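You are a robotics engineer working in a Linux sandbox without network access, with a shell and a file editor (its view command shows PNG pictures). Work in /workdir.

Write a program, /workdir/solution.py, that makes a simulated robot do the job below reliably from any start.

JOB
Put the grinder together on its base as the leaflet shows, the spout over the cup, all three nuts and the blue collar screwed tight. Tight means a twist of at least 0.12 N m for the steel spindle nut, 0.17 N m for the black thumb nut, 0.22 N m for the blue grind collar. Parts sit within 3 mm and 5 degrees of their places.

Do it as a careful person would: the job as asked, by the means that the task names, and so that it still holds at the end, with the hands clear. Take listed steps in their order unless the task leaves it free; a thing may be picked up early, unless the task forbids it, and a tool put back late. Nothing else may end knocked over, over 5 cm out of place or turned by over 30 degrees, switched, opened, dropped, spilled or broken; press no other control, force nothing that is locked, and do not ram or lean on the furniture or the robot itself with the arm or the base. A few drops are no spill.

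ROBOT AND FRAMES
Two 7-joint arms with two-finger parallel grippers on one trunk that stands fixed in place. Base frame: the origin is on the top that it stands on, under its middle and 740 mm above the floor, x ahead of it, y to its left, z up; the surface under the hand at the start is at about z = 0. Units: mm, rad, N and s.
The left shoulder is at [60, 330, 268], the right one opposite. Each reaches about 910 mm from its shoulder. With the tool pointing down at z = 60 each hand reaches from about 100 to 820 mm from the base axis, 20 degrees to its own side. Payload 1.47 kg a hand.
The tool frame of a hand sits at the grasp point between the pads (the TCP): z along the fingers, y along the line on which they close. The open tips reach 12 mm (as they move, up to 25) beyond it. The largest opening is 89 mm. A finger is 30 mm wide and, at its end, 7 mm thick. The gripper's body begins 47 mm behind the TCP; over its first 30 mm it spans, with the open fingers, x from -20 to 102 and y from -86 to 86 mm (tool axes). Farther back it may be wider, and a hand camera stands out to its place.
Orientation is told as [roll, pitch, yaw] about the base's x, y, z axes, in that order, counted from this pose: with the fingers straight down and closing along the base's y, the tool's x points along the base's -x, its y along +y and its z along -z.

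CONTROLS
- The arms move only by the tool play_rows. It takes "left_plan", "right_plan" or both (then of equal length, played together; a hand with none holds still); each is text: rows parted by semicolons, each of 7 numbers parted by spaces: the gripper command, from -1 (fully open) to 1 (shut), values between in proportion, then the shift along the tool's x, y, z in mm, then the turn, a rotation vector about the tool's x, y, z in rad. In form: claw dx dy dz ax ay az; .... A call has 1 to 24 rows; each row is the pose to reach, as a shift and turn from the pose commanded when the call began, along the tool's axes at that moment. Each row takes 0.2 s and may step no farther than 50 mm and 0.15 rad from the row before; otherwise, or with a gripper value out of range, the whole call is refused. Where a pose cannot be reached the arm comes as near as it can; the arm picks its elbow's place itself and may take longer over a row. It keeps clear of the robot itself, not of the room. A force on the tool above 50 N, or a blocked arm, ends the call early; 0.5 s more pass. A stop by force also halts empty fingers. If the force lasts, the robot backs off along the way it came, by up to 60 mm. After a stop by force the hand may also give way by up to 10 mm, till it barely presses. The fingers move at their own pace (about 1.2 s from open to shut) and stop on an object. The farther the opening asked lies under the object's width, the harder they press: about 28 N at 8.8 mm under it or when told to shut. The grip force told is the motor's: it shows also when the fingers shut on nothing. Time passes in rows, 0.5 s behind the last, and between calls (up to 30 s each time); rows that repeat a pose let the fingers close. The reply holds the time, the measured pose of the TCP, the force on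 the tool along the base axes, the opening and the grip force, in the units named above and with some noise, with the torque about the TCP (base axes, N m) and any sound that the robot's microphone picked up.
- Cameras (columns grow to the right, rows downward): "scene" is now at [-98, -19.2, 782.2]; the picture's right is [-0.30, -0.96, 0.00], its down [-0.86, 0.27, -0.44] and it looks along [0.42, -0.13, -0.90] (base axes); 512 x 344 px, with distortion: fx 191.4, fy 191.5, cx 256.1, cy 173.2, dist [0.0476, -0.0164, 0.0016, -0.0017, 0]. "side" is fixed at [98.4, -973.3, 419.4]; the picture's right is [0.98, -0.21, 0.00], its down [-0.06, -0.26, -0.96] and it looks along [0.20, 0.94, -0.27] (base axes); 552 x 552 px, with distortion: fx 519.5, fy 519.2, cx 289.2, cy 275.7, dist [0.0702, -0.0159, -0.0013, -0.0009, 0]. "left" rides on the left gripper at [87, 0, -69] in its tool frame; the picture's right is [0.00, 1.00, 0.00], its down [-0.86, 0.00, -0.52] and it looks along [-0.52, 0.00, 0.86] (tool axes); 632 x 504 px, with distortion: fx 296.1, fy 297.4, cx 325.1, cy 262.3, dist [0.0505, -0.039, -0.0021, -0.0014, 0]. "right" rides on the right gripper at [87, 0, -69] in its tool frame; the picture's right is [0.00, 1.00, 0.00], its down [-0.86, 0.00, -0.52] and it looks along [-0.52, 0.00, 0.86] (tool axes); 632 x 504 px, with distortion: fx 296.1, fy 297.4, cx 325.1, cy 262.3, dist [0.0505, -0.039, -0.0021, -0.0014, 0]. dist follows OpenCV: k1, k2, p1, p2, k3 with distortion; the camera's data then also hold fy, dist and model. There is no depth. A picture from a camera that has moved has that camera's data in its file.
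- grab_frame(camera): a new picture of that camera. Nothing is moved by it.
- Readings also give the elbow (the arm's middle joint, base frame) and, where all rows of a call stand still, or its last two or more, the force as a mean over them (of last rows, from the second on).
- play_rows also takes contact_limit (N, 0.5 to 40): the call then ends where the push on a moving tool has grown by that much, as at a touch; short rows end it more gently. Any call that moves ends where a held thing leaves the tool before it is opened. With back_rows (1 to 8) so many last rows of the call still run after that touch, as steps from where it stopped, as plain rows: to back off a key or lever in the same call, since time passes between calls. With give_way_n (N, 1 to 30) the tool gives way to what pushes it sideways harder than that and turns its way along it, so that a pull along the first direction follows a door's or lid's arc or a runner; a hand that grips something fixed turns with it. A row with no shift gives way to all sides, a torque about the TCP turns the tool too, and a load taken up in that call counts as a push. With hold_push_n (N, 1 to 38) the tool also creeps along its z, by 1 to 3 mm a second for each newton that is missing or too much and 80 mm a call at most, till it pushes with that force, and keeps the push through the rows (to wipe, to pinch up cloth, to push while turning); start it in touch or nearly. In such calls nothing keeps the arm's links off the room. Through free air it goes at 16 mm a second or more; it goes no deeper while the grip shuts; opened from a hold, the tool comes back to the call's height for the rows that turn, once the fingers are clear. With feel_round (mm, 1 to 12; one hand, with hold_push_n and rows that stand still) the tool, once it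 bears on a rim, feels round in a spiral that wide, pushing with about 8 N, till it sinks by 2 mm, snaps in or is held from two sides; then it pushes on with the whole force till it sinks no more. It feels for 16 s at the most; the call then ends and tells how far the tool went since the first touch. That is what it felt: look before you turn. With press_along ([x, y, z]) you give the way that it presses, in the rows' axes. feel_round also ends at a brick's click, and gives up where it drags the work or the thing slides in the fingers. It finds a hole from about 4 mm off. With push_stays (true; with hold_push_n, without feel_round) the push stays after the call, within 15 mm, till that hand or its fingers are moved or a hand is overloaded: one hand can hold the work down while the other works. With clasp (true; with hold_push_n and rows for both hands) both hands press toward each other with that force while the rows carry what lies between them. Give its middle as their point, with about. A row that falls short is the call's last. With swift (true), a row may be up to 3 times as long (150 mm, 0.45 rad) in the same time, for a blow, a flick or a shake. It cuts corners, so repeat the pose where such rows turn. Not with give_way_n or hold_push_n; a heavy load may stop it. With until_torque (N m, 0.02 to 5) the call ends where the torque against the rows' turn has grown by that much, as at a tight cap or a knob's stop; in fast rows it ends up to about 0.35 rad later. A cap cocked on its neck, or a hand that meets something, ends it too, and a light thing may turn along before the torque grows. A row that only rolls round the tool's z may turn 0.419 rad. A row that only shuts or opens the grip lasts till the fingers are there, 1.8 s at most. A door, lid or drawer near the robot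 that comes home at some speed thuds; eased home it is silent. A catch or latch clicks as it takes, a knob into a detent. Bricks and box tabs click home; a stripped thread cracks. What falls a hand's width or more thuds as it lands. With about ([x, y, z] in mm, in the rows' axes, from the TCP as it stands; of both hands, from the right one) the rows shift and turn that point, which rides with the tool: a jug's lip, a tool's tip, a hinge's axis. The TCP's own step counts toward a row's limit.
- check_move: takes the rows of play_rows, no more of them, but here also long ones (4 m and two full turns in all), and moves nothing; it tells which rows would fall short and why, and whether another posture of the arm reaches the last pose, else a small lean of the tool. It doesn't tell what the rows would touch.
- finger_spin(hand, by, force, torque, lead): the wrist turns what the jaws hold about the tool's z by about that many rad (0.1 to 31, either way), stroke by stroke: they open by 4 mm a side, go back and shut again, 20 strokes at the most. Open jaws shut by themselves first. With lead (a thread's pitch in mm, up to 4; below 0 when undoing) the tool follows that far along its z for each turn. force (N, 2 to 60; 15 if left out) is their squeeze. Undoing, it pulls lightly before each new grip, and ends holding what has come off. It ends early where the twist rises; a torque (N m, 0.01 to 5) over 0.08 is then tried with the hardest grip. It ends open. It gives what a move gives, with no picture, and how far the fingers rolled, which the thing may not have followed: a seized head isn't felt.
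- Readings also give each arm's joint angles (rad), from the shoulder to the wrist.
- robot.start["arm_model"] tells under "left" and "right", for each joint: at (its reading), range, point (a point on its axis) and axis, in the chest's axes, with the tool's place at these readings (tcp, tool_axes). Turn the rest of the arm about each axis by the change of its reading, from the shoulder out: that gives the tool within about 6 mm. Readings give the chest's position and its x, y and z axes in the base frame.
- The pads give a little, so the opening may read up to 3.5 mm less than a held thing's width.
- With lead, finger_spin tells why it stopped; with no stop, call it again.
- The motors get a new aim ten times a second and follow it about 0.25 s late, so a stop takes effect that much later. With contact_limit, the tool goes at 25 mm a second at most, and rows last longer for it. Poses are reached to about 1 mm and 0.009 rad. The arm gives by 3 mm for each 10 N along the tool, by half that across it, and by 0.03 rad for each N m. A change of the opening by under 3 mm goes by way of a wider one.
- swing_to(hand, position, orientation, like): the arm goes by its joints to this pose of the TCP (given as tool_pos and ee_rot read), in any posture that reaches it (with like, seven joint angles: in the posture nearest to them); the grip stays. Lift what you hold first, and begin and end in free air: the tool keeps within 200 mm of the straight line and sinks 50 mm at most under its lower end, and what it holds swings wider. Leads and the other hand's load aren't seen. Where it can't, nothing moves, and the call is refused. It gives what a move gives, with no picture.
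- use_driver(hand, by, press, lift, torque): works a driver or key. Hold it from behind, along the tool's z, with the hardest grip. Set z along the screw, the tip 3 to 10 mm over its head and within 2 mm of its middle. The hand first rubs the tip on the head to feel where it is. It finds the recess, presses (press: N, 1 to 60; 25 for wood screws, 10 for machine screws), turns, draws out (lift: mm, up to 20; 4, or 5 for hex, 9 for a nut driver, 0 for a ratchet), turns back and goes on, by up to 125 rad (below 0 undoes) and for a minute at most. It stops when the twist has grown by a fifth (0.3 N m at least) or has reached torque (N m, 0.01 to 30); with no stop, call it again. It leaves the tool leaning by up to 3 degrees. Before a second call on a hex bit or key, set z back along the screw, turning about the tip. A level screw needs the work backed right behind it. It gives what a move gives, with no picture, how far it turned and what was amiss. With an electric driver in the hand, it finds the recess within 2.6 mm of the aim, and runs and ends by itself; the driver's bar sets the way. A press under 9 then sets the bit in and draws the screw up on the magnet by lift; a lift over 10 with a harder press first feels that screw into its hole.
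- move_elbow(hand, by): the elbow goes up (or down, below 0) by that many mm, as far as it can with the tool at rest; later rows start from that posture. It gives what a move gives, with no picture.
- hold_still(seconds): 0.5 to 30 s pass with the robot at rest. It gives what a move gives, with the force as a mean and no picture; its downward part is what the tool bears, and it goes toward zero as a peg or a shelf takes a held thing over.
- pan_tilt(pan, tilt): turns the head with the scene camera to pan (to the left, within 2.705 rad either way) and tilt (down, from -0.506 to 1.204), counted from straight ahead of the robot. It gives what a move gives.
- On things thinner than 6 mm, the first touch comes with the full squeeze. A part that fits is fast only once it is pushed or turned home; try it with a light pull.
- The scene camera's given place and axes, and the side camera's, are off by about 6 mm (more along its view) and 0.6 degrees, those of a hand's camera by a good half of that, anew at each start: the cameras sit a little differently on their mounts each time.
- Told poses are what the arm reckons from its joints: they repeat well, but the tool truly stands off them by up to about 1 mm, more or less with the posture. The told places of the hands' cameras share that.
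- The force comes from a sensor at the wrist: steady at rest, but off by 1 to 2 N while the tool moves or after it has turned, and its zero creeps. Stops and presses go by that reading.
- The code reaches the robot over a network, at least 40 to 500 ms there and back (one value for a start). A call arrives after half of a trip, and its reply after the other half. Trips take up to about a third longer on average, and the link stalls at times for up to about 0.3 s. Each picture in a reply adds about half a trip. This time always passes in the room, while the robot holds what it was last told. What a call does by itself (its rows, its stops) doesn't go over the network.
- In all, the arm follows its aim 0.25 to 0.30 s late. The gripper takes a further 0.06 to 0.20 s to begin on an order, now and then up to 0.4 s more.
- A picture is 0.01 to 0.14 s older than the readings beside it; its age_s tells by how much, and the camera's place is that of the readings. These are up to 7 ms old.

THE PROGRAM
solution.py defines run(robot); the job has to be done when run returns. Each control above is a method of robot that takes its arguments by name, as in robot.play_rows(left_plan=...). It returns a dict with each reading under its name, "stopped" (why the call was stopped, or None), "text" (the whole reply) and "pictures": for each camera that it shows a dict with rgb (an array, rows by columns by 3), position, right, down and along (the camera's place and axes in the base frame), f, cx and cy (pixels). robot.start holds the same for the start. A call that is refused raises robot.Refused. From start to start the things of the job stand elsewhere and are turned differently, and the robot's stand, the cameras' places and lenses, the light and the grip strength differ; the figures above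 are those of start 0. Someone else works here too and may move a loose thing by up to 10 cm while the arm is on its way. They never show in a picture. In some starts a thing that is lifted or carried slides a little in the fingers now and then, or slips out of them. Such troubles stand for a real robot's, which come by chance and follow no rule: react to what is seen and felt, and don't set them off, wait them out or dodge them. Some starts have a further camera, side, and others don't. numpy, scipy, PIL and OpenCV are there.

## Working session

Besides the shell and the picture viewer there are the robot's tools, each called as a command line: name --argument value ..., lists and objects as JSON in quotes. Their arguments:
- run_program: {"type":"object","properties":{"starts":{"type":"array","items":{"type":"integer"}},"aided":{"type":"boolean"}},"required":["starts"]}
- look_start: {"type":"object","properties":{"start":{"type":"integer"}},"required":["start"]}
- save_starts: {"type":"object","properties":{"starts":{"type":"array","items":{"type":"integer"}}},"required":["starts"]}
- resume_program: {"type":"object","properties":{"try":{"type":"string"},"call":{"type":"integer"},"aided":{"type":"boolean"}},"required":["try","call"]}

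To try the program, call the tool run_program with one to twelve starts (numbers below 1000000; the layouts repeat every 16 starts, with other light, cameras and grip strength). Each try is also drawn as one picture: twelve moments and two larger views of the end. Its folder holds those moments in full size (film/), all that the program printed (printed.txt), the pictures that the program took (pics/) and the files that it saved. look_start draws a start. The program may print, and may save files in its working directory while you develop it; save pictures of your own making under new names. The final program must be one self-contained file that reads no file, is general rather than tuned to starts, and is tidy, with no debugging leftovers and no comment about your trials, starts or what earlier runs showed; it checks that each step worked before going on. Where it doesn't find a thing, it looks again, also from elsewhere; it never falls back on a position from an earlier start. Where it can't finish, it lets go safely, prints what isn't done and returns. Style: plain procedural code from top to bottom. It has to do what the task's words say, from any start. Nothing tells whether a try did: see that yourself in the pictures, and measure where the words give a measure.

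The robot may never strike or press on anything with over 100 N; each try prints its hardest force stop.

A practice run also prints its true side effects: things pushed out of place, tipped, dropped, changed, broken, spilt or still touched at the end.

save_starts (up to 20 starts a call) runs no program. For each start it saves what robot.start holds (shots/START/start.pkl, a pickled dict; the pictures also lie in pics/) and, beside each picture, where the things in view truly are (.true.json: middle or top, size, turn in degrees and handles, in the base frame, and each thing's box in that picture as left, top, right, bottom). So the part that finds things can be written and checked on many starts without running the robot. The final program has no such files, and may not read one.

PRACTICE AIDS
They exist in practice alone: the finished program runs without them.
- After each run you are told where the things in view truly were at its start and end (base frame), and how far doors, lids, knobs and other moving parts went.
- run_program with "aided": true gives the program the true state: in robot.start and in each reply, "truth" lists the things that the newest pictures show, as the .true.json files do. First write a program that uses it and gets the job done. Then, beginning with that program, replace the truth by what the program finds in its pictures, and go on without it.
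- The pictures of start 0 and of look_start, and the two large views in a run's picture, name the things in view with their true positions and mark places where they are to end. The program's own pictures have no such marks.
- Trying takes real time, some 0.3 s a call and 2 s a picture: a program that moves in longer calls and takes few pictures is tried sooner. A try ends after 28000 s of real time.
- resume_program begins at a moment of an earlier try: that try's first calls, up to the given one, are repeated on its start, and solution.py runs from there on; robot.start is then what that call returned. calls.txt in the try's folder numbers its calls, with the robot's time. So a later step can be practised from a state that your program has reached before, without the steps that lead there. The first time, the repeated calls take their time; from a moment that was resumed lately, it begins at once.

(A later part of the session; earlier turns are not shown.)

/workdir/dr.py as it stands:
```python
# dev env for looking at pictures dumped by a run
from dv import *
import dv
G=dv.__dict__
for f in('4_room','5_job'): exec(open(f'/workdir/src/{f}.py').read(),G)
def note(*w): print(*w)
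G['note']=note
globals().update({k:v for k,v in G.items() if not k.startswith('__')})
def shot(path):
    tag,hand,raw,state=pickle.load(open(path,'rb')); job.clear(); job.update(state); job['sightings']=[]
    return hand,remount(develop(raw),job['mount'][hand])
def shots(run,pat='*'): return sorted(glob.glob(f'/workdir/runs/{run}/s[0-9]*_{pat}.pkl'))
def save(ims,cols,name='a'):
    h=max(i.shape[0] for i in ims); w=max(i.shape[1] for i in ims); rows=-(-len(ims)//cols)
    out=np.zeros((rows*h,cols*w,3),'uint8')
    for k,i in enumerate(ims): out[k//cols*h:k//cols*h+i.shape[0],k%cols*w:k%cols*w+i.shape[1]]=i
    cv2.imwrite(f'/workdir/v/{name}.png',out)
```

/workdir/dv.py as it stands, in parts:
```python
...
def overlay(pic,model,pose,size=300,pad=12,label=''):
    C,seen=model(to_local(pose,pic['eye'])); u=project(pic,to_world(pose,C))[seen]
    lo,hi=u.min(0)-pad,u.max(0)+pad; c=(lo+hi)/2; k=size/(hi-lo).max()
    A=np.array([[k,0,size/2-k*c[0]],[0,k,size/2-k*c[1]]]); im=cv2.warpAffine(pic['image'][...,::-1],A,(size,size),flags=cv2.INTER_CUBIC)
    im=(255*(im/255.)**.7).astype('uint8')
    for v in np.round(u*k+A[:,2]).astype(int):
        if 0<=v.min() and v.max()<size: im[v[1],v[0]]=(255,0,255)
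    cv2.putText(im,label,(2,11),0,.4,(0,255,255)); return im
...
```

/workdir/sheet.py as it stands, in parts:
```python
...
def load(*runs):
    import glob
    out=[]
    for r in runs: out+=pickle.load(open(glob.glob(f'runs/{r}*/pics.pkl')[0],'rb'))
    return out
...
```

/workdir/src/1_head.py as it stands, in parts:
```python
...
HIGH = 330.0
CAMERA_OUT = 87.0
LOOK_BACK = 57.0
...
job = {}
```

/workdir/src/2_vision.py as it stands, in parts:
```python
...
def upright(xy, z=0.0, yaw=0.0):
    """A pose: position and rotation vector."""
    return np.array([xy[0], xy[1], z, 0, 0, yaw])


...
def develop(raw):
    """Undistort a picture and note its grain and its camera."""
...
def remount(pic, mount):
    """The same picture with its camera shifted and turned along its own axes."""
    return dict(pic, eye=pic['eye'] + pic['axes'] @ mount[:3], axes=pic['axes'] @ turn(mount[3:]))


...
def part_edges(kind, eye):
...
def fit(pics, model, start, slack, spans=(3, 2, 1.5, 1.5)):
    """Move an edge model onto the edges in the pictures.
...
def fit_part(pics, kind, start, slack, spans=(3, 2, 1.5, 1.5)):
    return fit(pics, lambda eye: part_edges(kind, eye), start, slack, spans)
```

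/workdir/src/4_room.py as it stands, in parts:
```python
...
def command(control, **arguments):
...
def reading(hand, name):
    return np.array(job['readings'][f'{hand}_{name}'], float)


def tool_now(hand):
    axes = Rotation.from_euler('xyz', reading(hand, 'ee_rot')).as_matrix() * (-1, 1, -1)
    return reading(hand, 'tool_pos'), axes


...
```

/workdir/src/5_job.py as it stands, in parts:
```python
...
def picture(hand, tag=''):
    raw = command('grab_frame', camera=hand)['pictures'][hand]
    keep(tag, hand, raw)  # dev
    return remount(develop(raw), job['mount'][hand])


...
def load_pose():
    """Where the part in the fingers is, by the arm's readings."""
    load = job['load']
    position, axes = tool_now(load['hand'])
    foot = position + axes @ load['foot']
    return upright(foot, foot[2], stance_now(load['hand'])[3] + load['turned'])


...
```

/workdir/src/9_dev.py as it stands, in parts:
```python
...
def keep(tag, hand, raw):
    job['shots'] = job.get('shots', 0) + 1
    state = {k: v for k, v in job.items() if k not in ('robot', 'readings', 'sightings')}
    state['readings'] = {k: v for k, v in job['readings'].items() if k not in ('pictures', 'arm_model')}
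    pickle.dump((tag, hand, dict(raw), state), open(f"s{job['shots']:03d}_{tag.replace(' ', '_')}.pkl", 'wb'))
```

```bash
cd /workdir && cat > t1.py <<'E'
from dr import *
R0=Rotation.from_matrix(np.array([[0,1,0],[-.8561,0,-.5168],[-.5168,0,.8561]]).T).as_matrix()
def variant(path,mode):
    tag,hand,raw,state=pickle.load(open(path,'rb')); job.update(state)
    P,A=tool_now(hand); pic=develop(raw)
    if mode=='tcp': pic.update(eye=P+A@[87,0,-69],axes=A@R0)
    if mode=='mix': pic.update(eye=P+pic['axes']@R0.T@[87,0,-69])
    return hand,pic
tag,hand,raw,state=pickle.load(open(shots('013_start1')[3],'rb')); print({k:v for k,v in raw.items() if k!='rgb'}); print(state['readings'])
for s in(0,1,2,5):
  run=f'013_start{s}'
  for mode in('cam','tcp','mix'):
    cal=shots(run,'cal'); out={}
    for grp in(cal[:4],cal[4:8]):
        pics=[variant(p,mode) for p in grp]; hand=pics[0][0]; pics=[p for _,p in pics]
        b0=upright((389,177),0,-np.pi/4) if s==2 else upright((350,-100))
        n,q=fit(pics,bare_base_edges,np.r_[b0,np.zeros(6)],[5,5,0,0,0,.05,3,3,3,.01,.01,.01],(10,7,5,3,2,1.5,1.5))
        out[hand]=n
        print(s,mode,hand,(n[:6]-b0)[[0,1,5]]*(1,1,57.3),n[6:]*[1,1,1,1e3,1e3,1e3],round(q,3))
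    B=[];Cc=[]
    for p in shots(run,'over_cup'):
        hand,pic=variant(p,mode); pic=remount(pic,out[hand][6:])
        pose,q=fit([pic],box_edges,out[hand][:6],[3,3,0,0,0,.03],(4,3,2,1.5,1.5)); B.append((pose-out[hand][:6])[[0,1,5]]*(1,1,57.3))
    print('    over base mean',np.mean(B,0),'sd',np.std(B,0))
    for k in('close','low','shut','over'):
        L=[]
        for p in shots(run,k+'_cup'):
            hand,pic=variant(p,mode); pic=remount(pic,out[hand][6:]); P,A=tool_now(hand)
            if k=='close': continue
            e=load_pose(); pose,q=fit_part([pic],'cup',e,[2,2,0,0,0,0],(8,5,3,2,2)); L.append(((pose[:3]-P)@A)[:2])
        if L: print('    ',k,np.array(L).T.round(2).tolist())
E
python3 t1.py
```

```text
{'position': array([349.6, -73.3, 285.5]), 'right': array([ 0.99, -0.11,  0.  ]), 'down': array([-0.1 , -0.85,  0.51]), 'along': array([-0.06, -0.51, -0.86]), 'f': 296.1, 'cx': 325.1, 'cy': 262.3, 'fy': 297.4, 'dist': array([ 0.05, -0.04, -0.  , -0.  ,  0.  ]), 'model': 'radial', 'age_s': 0.03}
{'stopped': None, 'text': "clock: 23.9\nleft_tool_pos: [258.5, 498.0, 330.1]\nleft_ee_rot: [0.003, 0.0, -2.441]\nleft_force: [1.5, 0.5, -0.2]\nleft_torque: [-0.1, 0.22, -0.03]\nleft_finger_gap: 88.9\nleft_gripper_force: 0.2\nleft_joint angles: [-0.681, -0.754, -0.016, 2.377, -0.007, 1.517, 0.009]\nleft_elbow: [-67.0, 229.2, 518.1]\nright_tool_pos: [340.1, -158.4, 215.2]\nright_ee_rot: [0.003, 0.004, -1.686]\nright_force: [-0.5, 2.3, -0.1]\nright_torque: [-0.37, -0.08, 0.01]\nright_finger_gap: 88.9\nright_gripper_force: 0.1\nright_joint angles: [0.649, -0.48, -0.089, 2.532, -0.047, 1.082, -0.866]\nright_elbow: [-8.0, -386.8, 552.0]\nright joints allow a turn about the tool's z of: [4.712, -3.142]\nchest position: [-0.0, -0.0, 268.0]\nchest axes: [[1.0, 0.0,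 0.0], [0.0, 1.0, 0.0], [0.0, 0.0, 1.0]]\nhead pan, tilt: [-0.126, 1.098]", 'clock': 23.9, 'left_tool_pos': [258.5, 498.0, 330.1], 'left_ee_rot': [0.003, 0.0, -2.441], 'left_force': [1.5, 0.5, -0.2], 'left_torque': [-0.1, 0.22, -0.03], 'left_finger_gap': 88.9, 'left_gripper_force': 0.2, 'left_joint angles': [-0.681, -0.754, -0.016, 2.377, -0.007, 1.517, 0.009], 'left_elbow': [-67.0, 229.2, 518.1], 'right_tool_pos': [340.1, -158.4, 215.2], 'right_ee_rot': [0.003, 0.004, -1.686], 'right_force': [-0.5, 2.3, -0.1], 'right_torque': [-0.37, -0.08, 0.01], 'right_finger_gap': 88.9, 'right_gripper_force': 0.1, 'right_joint angles': [0.649, -0.48, -0.089, 2.532, -0.047, 1.082, -0.866], 'right_elbow': [-8.0, -386.8, 552.0], "right joints allow a turn about the tool's z of": [4.712, -3.142], 'chest position': [-0.0, -0.0, 268.0], 'chest axes': [[1.0, 0.0, 0.0], [0.0, 1.0, 0.0], [0.0, 0.0, 1.0]], 'head pan, tilt': [-0.126, 1.098]}
0 cam right [ 0.04 -1.54 -0.38] [ 2.17 -0.61 -0.36 -5.42 -1.5  10.21] 0.676
0 cam left [-1.02  0.5   0.05] [ 1.27  0.07 -4.96 -2.41  0.65 -4.36] 0.752
    over base mean [-0.72 -0.09 -0.06] sd [0.13 0.11 0.1 ]
     low [[-0.12, -1.44, -0.77, 0.03, -0.3, 0.53], [-0.11, -0.16, 0.48, -0.04, -0.04, -0.02]]
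     shut [[-0.16, -1.22, -0.4, -0.03, -0.24, 0.73], [0.11, -0.51, -0.37, -0.22, -0.7, -0.83]]
     over [[2.87, 0.2, 1.87, 1.69, 1.47, 2.0], [0.87, 0.5, 0.6, 0.71, 0.47, 0.56]]
0 tcp right [-0.19 -0.39 -0.38] [ 2.21  0.07 -0.54 -5.33 -1.79 10.69] 0.671
0 tcp left [-0.28  0.02 -0.37] [ 1.9   0.19 -4.71 -2.51 -3.67  1.47] 0.725
    over base mean [-0.87  0.25 -0.06] sd [0.22 0.1  0.11]
     low [[0.92, -0.05, 0.63, 0.8, 0.58, 1.25], [-0.2, 0.41, 0.52, 0.34, 0.63, 0.7]]
     shut [[0.91, 0.07, 0.71, 1.26, 0.69, 1.37], [-0.1, -0.02, -0.18, -0.01, -0.02, -0.23]]
     over [[1.84, -0.05, 0.98, 1.01, 0.83, 1.32], [0.28, -0.02, 0.05, 0.04, 0.05, -0.12]]
0 mix right [-0.12 -0.51 -0.4 ] [ 2.2   0.12 -0.63 -4.5  -1.85 10.03] 0.673
0 mix left [-0.12  0.03 -0.15] [ 1.52  0.06 -4.73 -2.98 -1.06 -1.38] 0.741
    over base mean [-0.84  0.03 -0.03] sd [0.19 0.12 0.09]
     low [[1.0, 0.04, 0.72, 0.89, 0.68, 1.34], [-0.18, 0.44, 0.55, 0.36, 0.64, 0.73]]
     shut [[1.01, 0.16, 0.81, 1.36, 0.79, 1.47], [-0.09, 0.01, -0.17, 0.0, -0.0, -0.21]]
     over [[2.01, 0.0, 1.07, 1.07, 0.92, 1.41], [0.32, 0.0, 0.06, 0.04, 0.07, -0.11]]
1 cam right [-0.13 -0.74 -0.14] [ 0.74 -0.15 -2.82  0.66 -1.27  6.67] 0.727
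1 cam left [-0.73  0.81 -0.09] [ 0.94 -0.18 -6.22  4.87  1.45 -3.66] 0.761
    over base mean [-0.72  0.28 -0.09] sd [0.2  0.12 0.09]
     low [[-0.52, -0.22, -1.17, -0.12, -0.81, -0.33], [-0.26, -0.22, 0.42, -0.31, 0.15, 0.23]]
     shut [[-0.52, -0.01, -1.09, -0.26, -0.53, -0.71], [-0.24, -0.33, -0.38, -0.56, -0.29, -0.42]]
     over [[2.02, 2.4, 1.89, 1.91, 1.77, 1.97], [1.15, 1.04, 1.38, 1.08, 1.22, 1.39]]
1 tcp right [ 0.04 -0.06 -0.23] [ 0.73  0.23 -3.3  -1.46 -1.31  6.79] 0.714
1 tcp left [ 0.26 -0.11 -0.1 ] [ 0.93 -0.71 -6.16  1.03  1.16 -3.35] 0.75
    over base mean [-0.54  0.15 -0.24] sd [0.12 0.11 0.11]
     low [[0.93, 1.45, 0.37, 1.04, 1.04, 1.19], [0.1, 0.12, 0.73, 0.08, 0.65, 0.53]]
     shut [[0.98, 1.54, 0.47, 1.21, 1.16, 0.91], [0.06, -0.01, -0.1, -0.11, 0.07, -0.01]]
     over [[1.23, 1.35, 0.75, 1.41, 1.36, 1.17], [0.11, 0.01, 0.12, 0.07, -0.01, 0.09]]
1 mix right [ 0.07  0.04 -0.14] [ 0.74  0.39 -3.33 -0.02 -1.25  6.58] 0.715
1 mix left [ 0.19 -0.02 -0.25] [ 1.24 -0.76 -6.07  1.18 -1.29 -1.99] 0.732
    over base mean [-0.59 -0.11 -0.07] sd [0.13 0.09 0.09]
     low [[1.03, 1.57, 0.48, 1.15, 1.14, 1.31], [0.06, 0.1, 0.7, 0.05, 0.63, 0.52]]
     shut [[1.11, 1.67, 0.6, 1.32, 1.28, 1.03], [0.03, -0.04, -0.12, -0.13, 0.05, -0.04]]
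     over [[1.32, 1.46, 0.94, 1.52, 1.5, 1.3], [0.09, -0.03, 0.1, 0.03, -0.04, 0.07]]
2 cam right [-1.12 -0.11 -0.11] [-0.61 -0.28 -3.03 -2.93  0.73  0.67] 0.778
2 cam left [ 0.12  0.92 -0.22] [ 0.41 -3.16 -3.74  2.88 -0.49  5.33] 0.766
    over base mean [-0.05  0.4  -0.15] sd [0.24 0.1  0.08]
     low [[-0.35, -0.27, 0.08, -1.61, -0.38, 0.2], [-0.22, -0.19, -0.04, -0.18, 0.15, 0.27]]
     shut [[-0.14, -0.56, 0.27, -1.52, -0.05, 0.5], [-0.8, -0.77, -1.25, -0.84, -1.2, -0.96]]
     over [[-1.31, -1.01, 0.3, -2.0, -0.14, -0.31], [1.15, 1.54, 0.6, 1.01, 0.98, 1.09]]
2 tcp right [-0.54 -0.15  0.05] [-0.71  0.75 -3.27 -0.74  1.43 -0.79] 0.77
2 tcp left [-0.58  0.09 -0.14] [ 0.43 -2.47 -3.35  4.93 -1.49  4.08] 0.745
    over base mean [-0.61  0.54 -0.08] sd [0.12 0.07 0.09]
     low [[-1.32, -1.05, -0.42, -1.8, -0.48, -0.45], [0.89, 0.71, 1.03, 0.81, 1.27, 1.26]]
     shut [[-1.1, -1.2, -0.24, -1.69, -0.41, -0.4], [0.28, 0.15, -0.13, 0.17, -0.02, 0.04]]
     over [[-0.8, -1.03, -0.21, -1.55, -0.4, -0.32], [-0.04, 0.32, -0.05, -0.12, 0.12, -0.0]]
2 mix right [-0.51 -0.19  0.19] [-1.05  0.75 -3.28 -0.74  3.69 -3.9 ] 0.769
2 mix left [-0.5   0.02 -0.02] [ 0.1  -2.64 -3.32  4.16  0.62  1.91] 0.762
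    over base mean [-0.45  0.45 -0.09] sd [0.12 0.07 0.08]
     low [[-1.2, -0.93, -0.3, -1.68, -0.35, -0.33], [0.88, 0.71, 1.02, 0.8, 1.27, 1.26]]
     shut [[-0.98, -1.07, -0.12, -1.57, -0.28, -0.27], [0.32, 0.15, -0.14, 0.16, -0.02, 0.03]]
     over [[-0.7, -0.9, -0.1, -1.48, -0.24, -0.21], [-0.04, 0.35, -0.05, -0.09, 0.15, 0.02]]
5 cam right [ 0.52  0.54 -0.38] [-7.81  1.27  0.58 12.33 63.7  -0.47] 0.445
5 cam left [-1.54 -2.2  -0.02] [-0.35 -0.16  2.52 -0.88  4.49  0.04] 0.771
    over base mean [-0.54  0.22  0.02] sd [0.27 0.09 0.03]
     low [[0.46, -0.5, 0.35, 0.07, 0.59, -0.26], [-0.37, 0.23, -0.46, 0.32, 0.37, -0.42]]
     shut [[0.83, -0.33, 0.74, 0.35, 0.17, -0.11], [1.03, 1.08, 1.18, 1.14, 1.35, 1.08]]
     over [[0.98, 0.73, 1.04, 1.23, 1.32, 1.19], [-0.83, -0.79, -0.78, -0.9, -1.12, -1.11]]
5 tcp right [-0.11  0.41  0.03] [-7.12 -0.08  0.13  2.67 61.62 -5.86] 0.47
5 tcp left [-1.2  -1.15  0.49] [-0.74  0.1   2.77 -0.96  7.28 -7.44] 0.76
    over base mean [-0.33 -0.4   0.04] sd [0.25 0.09 0.05]
     low [[0.41, -0.15, 0.63, 0.4, 0.69, -0.1], [-1.05, -0.49, -1.29, -0.38, -0.31, -1.2]]
     shut [[0.62, 0.01, 0.92, 0.62, 0.23, 0.05], [0.35, 0.39, 0.31, 0.47, 0.43, 0.23]]
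     over [[0.63, -0.02, 0.47, 0.66, 0.62, 0.33], [0.35, 0.36, 0.33, 0.34, 0.12, 0.16]]
5 mix right [-0.21  0.46 -0.03] [-7.43  0.05  0.15  3.5  63.13 -5.34] 0.469
5 mix left [-1.22 -1.11  0.16] [-0.61  0.11  2.78 -0.86  5.64 -2.99] 0.754
    over base mean [-0.33 -0.11  0.01] sd [0.22 0.07 0.05]
     low [[0.43, -0.14, 0.64, 0.4, 0.7, -0.09], [-1.25, -0.68, -1.5, -0.57, -0.49, -1.41]]
     shut [[0.63, 0.03, 0.92, 0.62, 0.25, 0.06], [0.15, 0.21, 0.14, 0.28, 0.21, 0.01]]
     over [[0.64, -0.02, 0.46, 0.66, 0.65, 0.33], [0.19, 0.2, 0.16, 0.16, -0.04, -0.04]]
```

```bash
cd /workdir && python3 - <<'E'
import re
p='src/5_job.py'; s=open(p).read()
s=s.replace('''    raw = command('grab_frame', camera=hand)['pictures'][hand]
    keep(tag, hand, raw)  # dev
    return remount(develop(raw), job['mount'][hand])
''','''    """A hand camera's picture, its place tied to the TCP's reading so that both share the arm's errors."""
    raw = command('grab_frame', camera=hand)['pictures'][hand]
    keep(tag, hand, raw)  # dev
    pic = develop(raw)
    pic['eye'] = reading(hand, 'tool_pos') - pic['axes'] @ TCP_IN_CAMERA
    return remount(pic, job['mount'][hand])
''')
open(p,'w').write(s)
import numpy as np
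from scipy.spatial.transform import Rotation
R0=Rotation.from_matrix(np.array([[0,1,0],[-.8561,0,-.5168],[-.5168,0,.8561]]).T).as_matrix()
print(-R0.T@[87,0,-69])
E
sed -i 's/^CAMERA_OUT = 87.0/CAMERA_OUT = 87.0\nTCP_IN_CAMERA = np.array([0, 38.8, 104.0])/' src/1_head.py
python3 - <<'E'
s=open('/workdir/dr.py').read()
s=s.replace("""    return hand,remount(develop(raw),job['mount'][hand])""","""    pic=develop(raw); pic['eye']=reading(hand,'tool_pos')-pic['axes']@TCP_IN_CAMERA
    return hand,remount(pic,job['mount'][hand])""")
open('/workdir/dr.py','w').write(s)
E
cat > t1.py <<'E'
from dr import *
ims=[]
for p in shots('013_start5','cal')[:4]:
    hand,pic=shot(p); ims.append(overlay(pic,bare_base_edges,upright((350,-100)),size=560,pad=25))
save(ims,2)
E
python3 t1.py
```

```text
[  0.          38.82170479 104.03304878]
```

View /workdir/v/a.png

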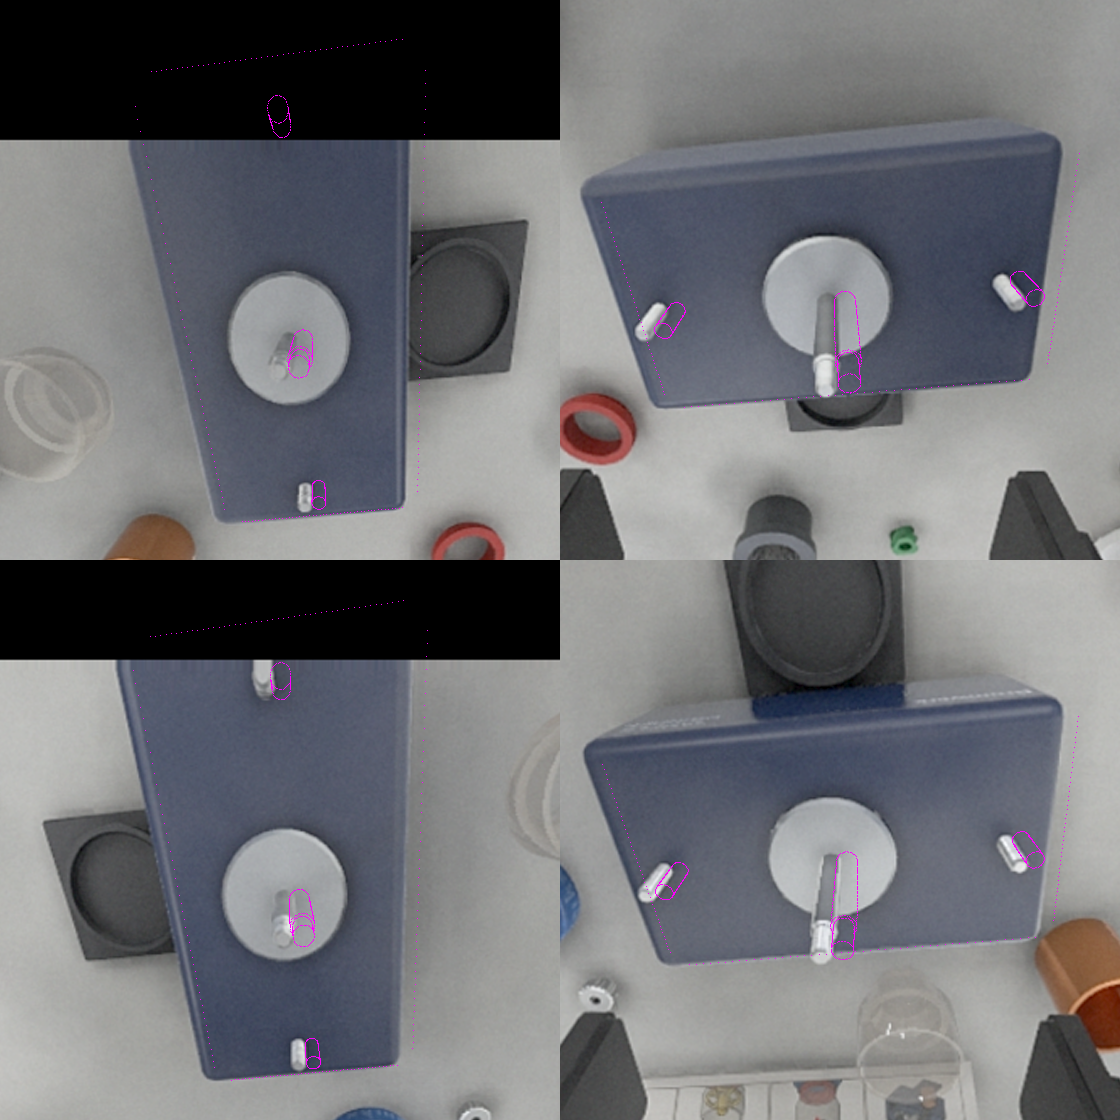

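```bash
cd /workdir && cat > t1.py <<'E'
from dr import *
S=[5,5,0,0,0,.05,3,3,3,.01,.01,.01]
rng=np.random.default_rng(0)
for s in(0,1,2,5):
  run=f'013_start{s}'
  cal=shots(run,'cal')
  for grp in(cal[:4],cal[4:8]):
        pics=[shot(p) for p in grp]; hand=pics[0][0]; pics=[p for _,p in pics]
        b0=upright((389,177),0,-np.pi/4) if s==2 else upright((350,-100))
        t=time.time()
        n,q=fit(pics,box_edges,np.r_[job['base'],np.zeros(6)],S,(20,14,10,7,5,3))
        n,q=fit(pics,bare_base_edges,n,S,(4,3,2,1.5,1.5))
        print(s,hand,(n[:6]-b0)[[0,1,5]]*(1,1,57.3),n[6:]*[1,1,1,1e3,1e3,1e3],round(q,3),round(time.time()-t,1))
        good=0;L=[]
        for k in range(12):
            m=n[6:]+rng.normal(size=6)*[4,4,4,.008,.008,.008]
            P=[remount(p,m) for p in pics]; b=n[:6]+rng.normal(size=6)*[4,4,0,0,0,.02]
            n2,q2=fit(P,box_edges,np.r_[b,np.zeros(6)],S,(20,14,10,7,5,3))
            n2,q2=fit(P,bare_base_edges,n2,S,(4,3,2,1.5,1.5))
            L.append(round(q2,2))
        print('     ',L)
E
python3 t1.py
```

```text
0 right [-0.12 -0.52 -0.41] [ 2.21  0.09 -0.67 -4.54 -1.94 10.22] 0.673 0.2
      [np.float64(0.67), np.float64(0.67), np.float64(0.67), np.float64(0.67), np.float64(0.67), np.float64(0.67), np.float64(0.67), np.float64(0.67), np.float64(0.67), np.float64(0.67), np.float64(0.67), np.float64(0.67)]
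0 left [-0.12  0.03 -0.18] [ 1.6   0.01 -4.77 -3.11 -1.57 -1.01] 0.741 0.2
      [np.float64(0.74), np.float64(0.74), np.float64(0.74), np.float64(0.74), np.float64(0.74), np.float64(0.74), np.float64(0.74), np.float64(0.73), np.float64(0.41), np.float64(0.74), np.float64(0.74), np.float64(0.74)]
1 right [ 0.07  0.04 -0.15] [ 0.75  0.36 -3.37 -0.05 -1.29  6.66] 0.715 0.2
      [np.float64(0.72), np.float64(0.71), np.float64(0.71), np.float64(0.71), np.float64(0.71), np.float64(0.71), np.float64(0.72), np.float64(0.71), np.float64(0.72), np.float64(0.71), np.float64(0.71), np.float64(0.72)]
1 left [ 0.18 -0.02 -0.29] [ 1.38 -0.86 -6.13  0.79 -2.05 -1.59] 0.732 0.2
      [np.float64(0.73), np.float64(0.73), np.float64(0.73), np.float64(0.73), np.float64(0.73), np.float64(0.73), np.float64(0.73), np.float64(0.73), np.float64(0.73), np.float64(0.73), np.float64(0.73), np.float64(0.73)]
2 right [-0.51 -0.19  0.2 ] [-1.07  0.71 -3.32 -0.82  3.82 -3.95] 0.769 0.2
      [np.float64(0.77), np.float64(0.77), np.float64(0.77), np.float64(0.77), np.float64(0.77), np.float64(0.77), np.float64(0.77), np.float64(0.77), np.float64(0.77), np.float64(0.77), np.float64(0.77), np.float64(0.77)]
2 left [-0.5   0.02 -0.01] [ 0.08 -2.69 -3.36  4.07  0.71  1.87] 0.761 0.2
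      [np.float64(0.76), np.float64(0.76), np.float64(0.76), np.float64(0.76), np.float64(0.76), np.float64(0.76), np.float64(0.76), np.float64(0.76), np.float64(0.76), np.float64(0.76), np.float64(0.76), np.float64(0.76)]
5 right [-0.01  0.38  0.04] [ 5.34 -1.62  0.27 -3.29  5.58 -6.91] 0.75 0.2
      [np.float64(0.75), np.float64(0.75), np.float64(0.75), np.float64(0.75), np.float64(0.75), np.float64(0.75), np.float64(0.75), np.float64(0.74), np.float64(0.75), np.float64(0.75), np.float64(0.75), np.float64(0.75)]
5 left [-1.22 -1.11  0.17] [-0.63  0.07  2.74 -0.94  5.78 -3.09] 0.754 0.2
      [np.float64(0.75), np.float64(0.75), np.float64(0.75), np.float64(0.75), np.float64(0.75), np.float64(0.75), np.float64(0.75), np.float64(0.75), np.float64(0.75), np.float64(0.75), np.float64(0.75), np.float64(0.75)]
```

```bash
cd /workdir && sed -n 60,112p runs/013_start0/calls.txt | cut -c1-230; cat > t1.py <<'E'
from dr import *
ims=[]
for run in('013_start0','013_start5'):
  for p in shots(run,'over_cup'):
        hand,pic=shot(p); e=load_pose()
        pose,q=fit_part([pic],'cup',e,[2,2,0,0,0,0],(8,5,3,2,2))
        pose2,q2=fit_part([pic],'cup',e,[2,2,2,.05,.05,0],(8,5,3,2,2,1.5,1.5))
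        P,A=tool_now(hand)
        print(p[-22:],'foot',job['load']['foot'],(pose[:3]-P)@A,round(q,2),'| free',(pose2[:3]-P)@A,(pose2[3:]@A)*57.3,round(q2,2))
        ims.append(overlay(pic,lambda e:part_edges('cup',e),pose,size=330,pad=25,label=p[-22:]))
save(ims,4)
E
python3 t1.py
```

```text
60 127.9 s swing_to
61 128.2 s check_move
62 130.9 s play_rows
63 131.1 s grab_frame
64 133.7 s play_rows
65 135.8 s play_rows
66 135.9 s grab_frame
67 137.7 s play_rows
68 137.9 s grab_frame
69 141.8 s play_rows
70 145.4 s play_rows
71 145.6 s grab_frame
72 146.0 s check_move
73 150.8 s play_rows
74 152.6 s play_rows
75 153.7 s play_rows
76 155.2 s play_rows
77 155.4 s check_move
78 158.3 s play_rows
79 158.4 s grab_frame
80 160.8 s play_rows
81 163.0 s play_rows
82 163.2 s grab_frame
83 165.5 s play_rows
84 165.6 s grab_frame
85 169.4 s play_rows
86 173.1 s play_rows
87 173.3 s grab_frame
88 173.7 s check_move
89 178.6 s play_rows
90 180.4 s play_rows
91 181.9 s play_rows
92 183.4 s play_rows
93 185.0 s swing_to
94 185.2 s check_move
95 187.7 s play_rows
96 187.8 s grab_frame
97 190.2 s play_rows
98 192.2 s play_rows
99 192.4 s grab_frame
100 194.2 s play_rows
101 194.4 s grab_frame
102 198.2 s play_rows
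103 201.8 s play_rows
104 202.0 s grab_frame
105 202.4 s check_move
106 207.3 s play_rows
107 209.0 s play_rows
108 210.2 s play_rows
109 211.4 s play_rows
110 211.7 s check_move
111 214.4 s play_rows
112 214.5 s grab_frame
art0/s022_over_cup.pkl foot [-0.09  0.   60.1 ] [ 2.01  0.33 60.09] 0.5 | free [ 0.76 -0.14 61.26] [  -0.12    0.17 -206.92] 0.8
art0/s026_over_cup.pkl foot [-0.49  0.   60.3 ] [-0.01  0.05 60.3 ] 0.78 | free [-0.09 -0.03 60.29] [   0.94    0.23 -181.08] 0.8
art0/s030_over_cup.pkl foot [-0.16  0.   60.2 ] [ 1.03  0.1  60.2 ] 0.7 | free [ 0.34 -0.29 60.52] [   0.96    0.56 -181.14] 0.82
art0/s034_over_cup.pkl foot [ 0.18  0.   60.3 ] [ 1.12  0.06 60.3 ] 0.49 | free [ 0.88 -0.01 62.34] [  -0.68    0.1  -181.02] 0.6
art0/s038_over_cup.pkl foot [ 0.09  0.   59.5 ] [ 0.9   0.11 59.5 ] 0.77 | free [ 0.48 -0.02 59.67] [   0.44   -0.05 -180.62] 0.81
art0/s042_over_cup.pkl foot [ 0.49  0.   60.1 ] [ 1.39 -0.07 60.1 ] 0.76 | free [ 1.18 -0.27 60.2 ] [   0.19    0.85 -181.08] 0.8
art5/s022_over_cup.pkl foot [ 0.58  0.   60.  ] [ 0.89  0.23 60.  ] 0.82 | free [ 0.86  0.27 59.95] [   0.15   -0.5  -193.  ] 0.82
art5/s026_over_cup.pkl foot [-0.19  0.   59.7 ] [ 0.24  0.23 59.7 ] 0.74 | free [-0.2   0.26 60.08] [   0.57   -0.42 -193.8 ] 0.82
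art5/s030_over_cup.pkl foot [ 0.38  0.   60.3 ] [ 0.73  0.2  60.3 ] 0.72 | free [ 0.64  0.09 60.7 ] [   0.03   -0.12 -193.51] 0.83
art5/s034_over_cup.pkl foot [ 0.03  0.   60.1 ] [ 0.92  0.2  60.09] 0.74 | free [ 0.4   0.29 60.46] [  -0.66   -0.55 -193.51] 0.83
art5/s038_over_cup.pkl foot [ 0.48  0.   59.7 ] [ 0.9   0.02 59.7 ] 0.67 | free [ 0.22  0.32 60.08] [   0.16   -0.08 -193.52] 0.82
art5/s042_over_cup.pkl foot [-0.18  0.   60.  ] [ 0.57  0.   60.  ] 0.72 | free [-0.12  0.05 60.35] [   0.03    0.51 -193.34] 0.81
```

```bash
cd /workdir && cat > t1.py <<'E'
from dr import *
for run in('013_start0','013_start1','013_start2','013_start5'):
  for p0,p in zip(shots(run,'shut_cup'),shots(run,'over_cup')):
        hand,pic=shot(p0); job['mount'][hand]*=1; e=load_pose(); P,A=tool_now(hand)
        ref,q0=fit_part([pic],'cup',e,[2,2,0,0,0,0],(6,4,2,2)); f0=(ref[:3]-P)@A
        ref2,q02=fit_part([pic],'cup',ref,[2,2,2,0,0,0],(2,2)); f02=(ref2[:3]-P)@A
        hand,pic=shot(p); job['load']['foot']=f0; e=load_pose(); P,A=tool_now(hand)
        pose,q=max((fit_part([pic],'cup',e-(0,0,s,0,0,0),[0,0,2,0,0,0],(5,3,2,2)) for s in(0,3,6)),key=lambda r:r[1])
        pose2,q2=fit_part([pic],'cup',pose,[2,2,2,0,0,0],(2,2))
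        print(p[-22:],'q0 %.2f %.2f'%(q0,q02),'z only',(pose[:3]-P)@A-f0,round(q,2),'| free',(pose2[:3]-P)@A-f02,round(q2,2))
E
python3 t1.py
```

```text
art0/s022_over_cup.pkl q0 0.76 0.78 z only [0.   0.   1.12] 0.7 | free [0.24 0.16 0.88] 0.74
art0/s026_over_cup.pkl q0 0.74 0.74 z only [ 0.    0.   -0.11] 0.78 | free [-0.01 -0.   -0.16] 0.78
art0/s030_over_cup.pkl q0 0.74 0.78 z only [-0.   0.   0.1] 0.62 | free [ 0.37  0.24 -0.2 ] 0.7
art0/s034_over_cup.pkl q0 0.71 0.73 z only [ 0.01 -0.    4.18] 0.62 | free [-0.05 -0.01  4.07] 0.62
art0/s038_over_cup.pkl q0 0.74 0.75 z only [0.   0.   0.11] 0.75 | free [ 0.28  0.06 -0.16] 0.77
art0/s042_over_cup.pkl q0 0.73 0.75 z only [-0.    0.   -0.03] 0.73 | free [ 0.11  0.09 -0.17] 0.76
art1/s022_over_cup.pkl q0 0.79 0.79 z only [0.  0.  0.1] 0.74 | free [ 0.32  0.07 -0.09] 0.79
art1/s026_over_cup.pkl q0 0.74 0.74 z only [ 0.    0.   -0.15] 0.8 | free [-0.16  0.03 -0.03] 0.82
art1/s030_over_cup.pkl q0 0.75 0.75 z only [0.   0.   0.17] 0.58 | free [ 0.71  0.27 -0.24] 0.7
art1/s034_over_cup.pkl q0 0.71 0.71 z only [0.  0.  0.1] 0.66 | free [ 0.41  0.19 -0.14] 0.73
art1/s038_over_cup.pkl q0 0.71 0.72 z only [ 0.   -0.    0.19] 0.77 | free [ 0.43 -0.06 -0.17] 0.79
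art1/s042_over_cup.pkl q0 0.68 0.70 z only [0.   0.   0.19] 0.69 | free [ 0.54  0.13 -0.21] 0.74
art2/s021_over_cup.pkl q0 0.78 0.78 z only [ 0.   -0.    0.02] 0.51 | free [ 0.18 -0.31 -0.05] 0.65
art2/s025_over_cup.pkl q0 0.70 0.75 z only [-0.    0.    0.14] 0.7 | free [ 0.19  0.16 -0.08] 0.76
art2/s029_over_cup.pkl q0 0.73 0.74 z only [ 0.   -0.   -0.03] 0.72 | free [ 0.06  0.1  -0.05] 0.75
art2/s033_over_cup.pkl q0 0.75 0.75 z only [-0.    0.   -0.09] 0.58 | free [ 0.05 -0.22 -0.05] 0.65
art2/s037_over_cup.pkl q0 0.70 0.74 z only [-0.    0.    0.05] 0.69 | free [ 0.04  0.14 -0.04] 0.76
art2/s041_over_cup.pkl q0 0.74 0.74 z only [ 0. -0. -0.] 0.75 | free [ 0.09 -0.   -0.04] 0.75
art5/s022_over_cup.pkl q0 0.77 0.77 z only [ 0.   -0.   -0.01] 0.8 | free [-0.02  0.04  0.02] 0.81
art5/s026_over_cup.pkl q0 0.73 0.78 z only [-0.    0.    0.09] 0.75 | free [-0.02  0.04  0.02] 0.81
art5/s030_over_cup.pkl q0 0.73 0.79 z only [-0.    0.    0.02] 0.6 | free [-0.46  0.07  0.11] 0.82
art5/s034_over_cup.pkl q0 0.75 0.80 z only [0.   0.   0.12] 0.73 | free [ 0.04 -0.08 -0.01] 0.79
art5/s038_over_cup.pkl q0 0.73 0.80 z only [ 0.   -0.    0.27] 0.63 | free [ 0.3  -0.16 -0.01] 0.72
art5/s042_over_cup.pkl q0 0.74 0.78 z only [ 0.   -0.    0.25] 0.75 | free [ 0.26 -0.02 -0.03] 0.76
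```

```bash
cd /workdir && cat > t1.py <<'E'
from dr import *
for s in list(range(16))+[18,30,46]:
    st=pickle.load(open(f'shots/{s}/start.pkl','rb')); job['readings']=st; o=[]
    for h in('left','right'):
        pic=develop(st['pictures'][h]); P,A=tool_now(h); o+=[(pic['eye']-P)@A,pic['axes'][:,2]@A,st['pictures'][h]['f'],pic['image'].shape[:2]]
    print(s,*o,st['chest position'],list(st['pictures']))
E
python3 t1.py
```

```text
0 [ 88.     0.44 -68.8 ] [-0.52 -0.    0.85] 296.1 (504, 632) [ 86.74  -0.7  -69.53] [-0.52 -0.    0.85] 296.1 (504, 632) [-0.2, 0.0, 268.0] ['scene', 'right', 'left', 'side']
1 [ 87.4   0.8 -68.8] [-0.52  0.    0.86] 296.1 (504, 632) [ 86.9   -0.73 -69.8 ] [-0.52  0.    0.86] 296.1 (504, 632) [-0.0, -0.0, 268.0] ['scene', 'right', 'left', 'side']
2 [ 86.     0.76 -68.8 ] [-0.52 -0.    0.86] 296.1 (504, 632) [ 87.3   0.  -69.9] [-0.52 -0.    0.86] 296.1 (504, 632) [-0.0, 0.0, 267.9] ['scene', 'right', 'left', 'side']
3 [ 86.1    0.87 -68.9 ] [-0.52 -0.    0.86] 296.1 (504, 632) [ 87.4   0.4 -69.5] [-0.52 -0.    0.86] 296.1 (504, 632) [0.0, 0.2, 267.8] ['scene', 'right', 'left', 'side']
4 [ 87.04   1.1  -68.92] [-0.52 -0.    0.86] 296.1 (504, 632) [ 87.34  -0.4  -69.73] [-0.52  0.    0.86] 296.1 (504, 632) [-0.1, -0.2, 268.0] ['scene', 'right', 'left', 'side']
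5 [ 87.23  -1.04 -68.79] [-0.52 -0.    0.86] 296.1 (504, 632) [ 86.    0.2 -69.5] [-0.52  0.    0.86] 296.1 (504, 632) [0.1, -0.0, 268.1] ['scene', 'right', 'left', 'side']
6 [ 86.24   0.46 -68.53] [-0.52 -0.    0.86] 296.1 (504, 632) [ 87.3    0.43 -69.6 ] [-0.52 -0.    0.86] 296.1 (504, 632) [0.1, -0.0, 268.0] ['scene', 'right', 'left', 'side']
7 [ 86.04   0.74 -69.13] [-0.52 -0.    0.86] 296.1 (504, 632) [ 87.8   0.1 -69.7] [-0.52 -0.    0.86] 296.1 (504, 632) [0.0, -0.1, 268.0] ['scene', 'right', 'left', 'side']
8 [ 87.56   0.82 -68.68] [-0.52 -0.    0.86] 296.1 (504, 632) [ 87.    -1.27 -69.9 ] [-0.52 -0.    0.86] 296.1 (504, 632) [0.0, 0.0, 268.1] ['scene', 'right', 'left', 'side']
9 [ 85.6   0.  -69. ] [-0.52  0.    0.86] 296.1 (504, 632) [ 86.8   1.2 -69.5] [-0.52  0.    0.86] 296.1 (504, 632) [-0.0, 0.0, 267.9] ['scene', 'right', 'left', 'side']
10 [ 87.8  -0.1 -68.6] [-0.52 -0.    0.86] 296.1 (504, 632) [ 86.5  -1.  -69.5] [-0.52  0.    0.86] 296.1 (504, 632) [0.0, -0.0, 268.0] ['scene', 'right', 'left', 'side']
11 [ 86.   -0.5 -69. ] [-0.52  0.    0.86] 296.1 (504, 632) [ 86.6    0.49 -69.5 ] [-0.52  0.    0.86] 296.1 (504, 632) [0.2, 0.0, 268.0] ['scene', 'right', 'left', 'side']
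12 [ 86.1   0.9 -68.9] [-0.52  0.    0.86] 296.1 (504, 632) [ 87.64  -0.   -69.73] [-0.52  0.    0.86] 296.1 (504, 632) [-0.0, 0.1, 268.0] ['scene', 'right', 'left', 'side']
13 [ 85.3    0.26 -68.6 ] [-0.52  0.    0.86] 296.1 (504, 632) [ 87.5    0.86 -69.9 ] [-0.52 -0.    0.86] 296.1 (504, 632) [-0.1, 0.0, 268.1] ['scene', 'right', 'left', 'side']
14 [ 87.1   1.  -68.9] [-0.52 -0.    0.86] 296.1 (504, 632) [ 87.2   -0.87 -69.5 ] [-0.52 -0.    0.86] 296.1 (504, 632) [-0.1, -0.0, 267.9] ['scene', 'right', 'left', 'side']
15 [ 85.8   0.3 -68.5] [-0.52 -0.    0.86] 296.1 (504, 632) [ 87.2   0.7 -69.7] [-0.52 -0.    0.86] 296.1 (504, 632) [-0.1, 0.1, 267.9] ['scene', 'right', 'left', 'side']
18 [ 86.7    0.92 -68.8 ] [-0.52 -0.    0.86] 296.1 (504, 632) [ 87.5   -0.66 -69.4 ] [-0.52 -0.    0.86] 296.1 (504, 632) [0.1, -0.2, 268.0] ['scene', 'right', 'left', 'side']
30 [ 87.4    1.14 -68.5 ] [-0.52  0.    0.86] 296.1 (504, 632) [ 87.4   -0.47 -69.8 ] [-0.52  0.    0.86] 296.1 (504, 632) [-0.2, 0.0, 267.9] ['scene', 'right', 'left', 'side']
46 [ 85.3   0.3 -68.4] [-0.52  0.    0.86] 296.1 (504, 632) [ 87.54   0.78 -69.53] [-0.52  0.    0.86] 296.1 (504, 632) [0.1, 0.0, 268.1] ['scene', 'right', 'left', 'side']
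```

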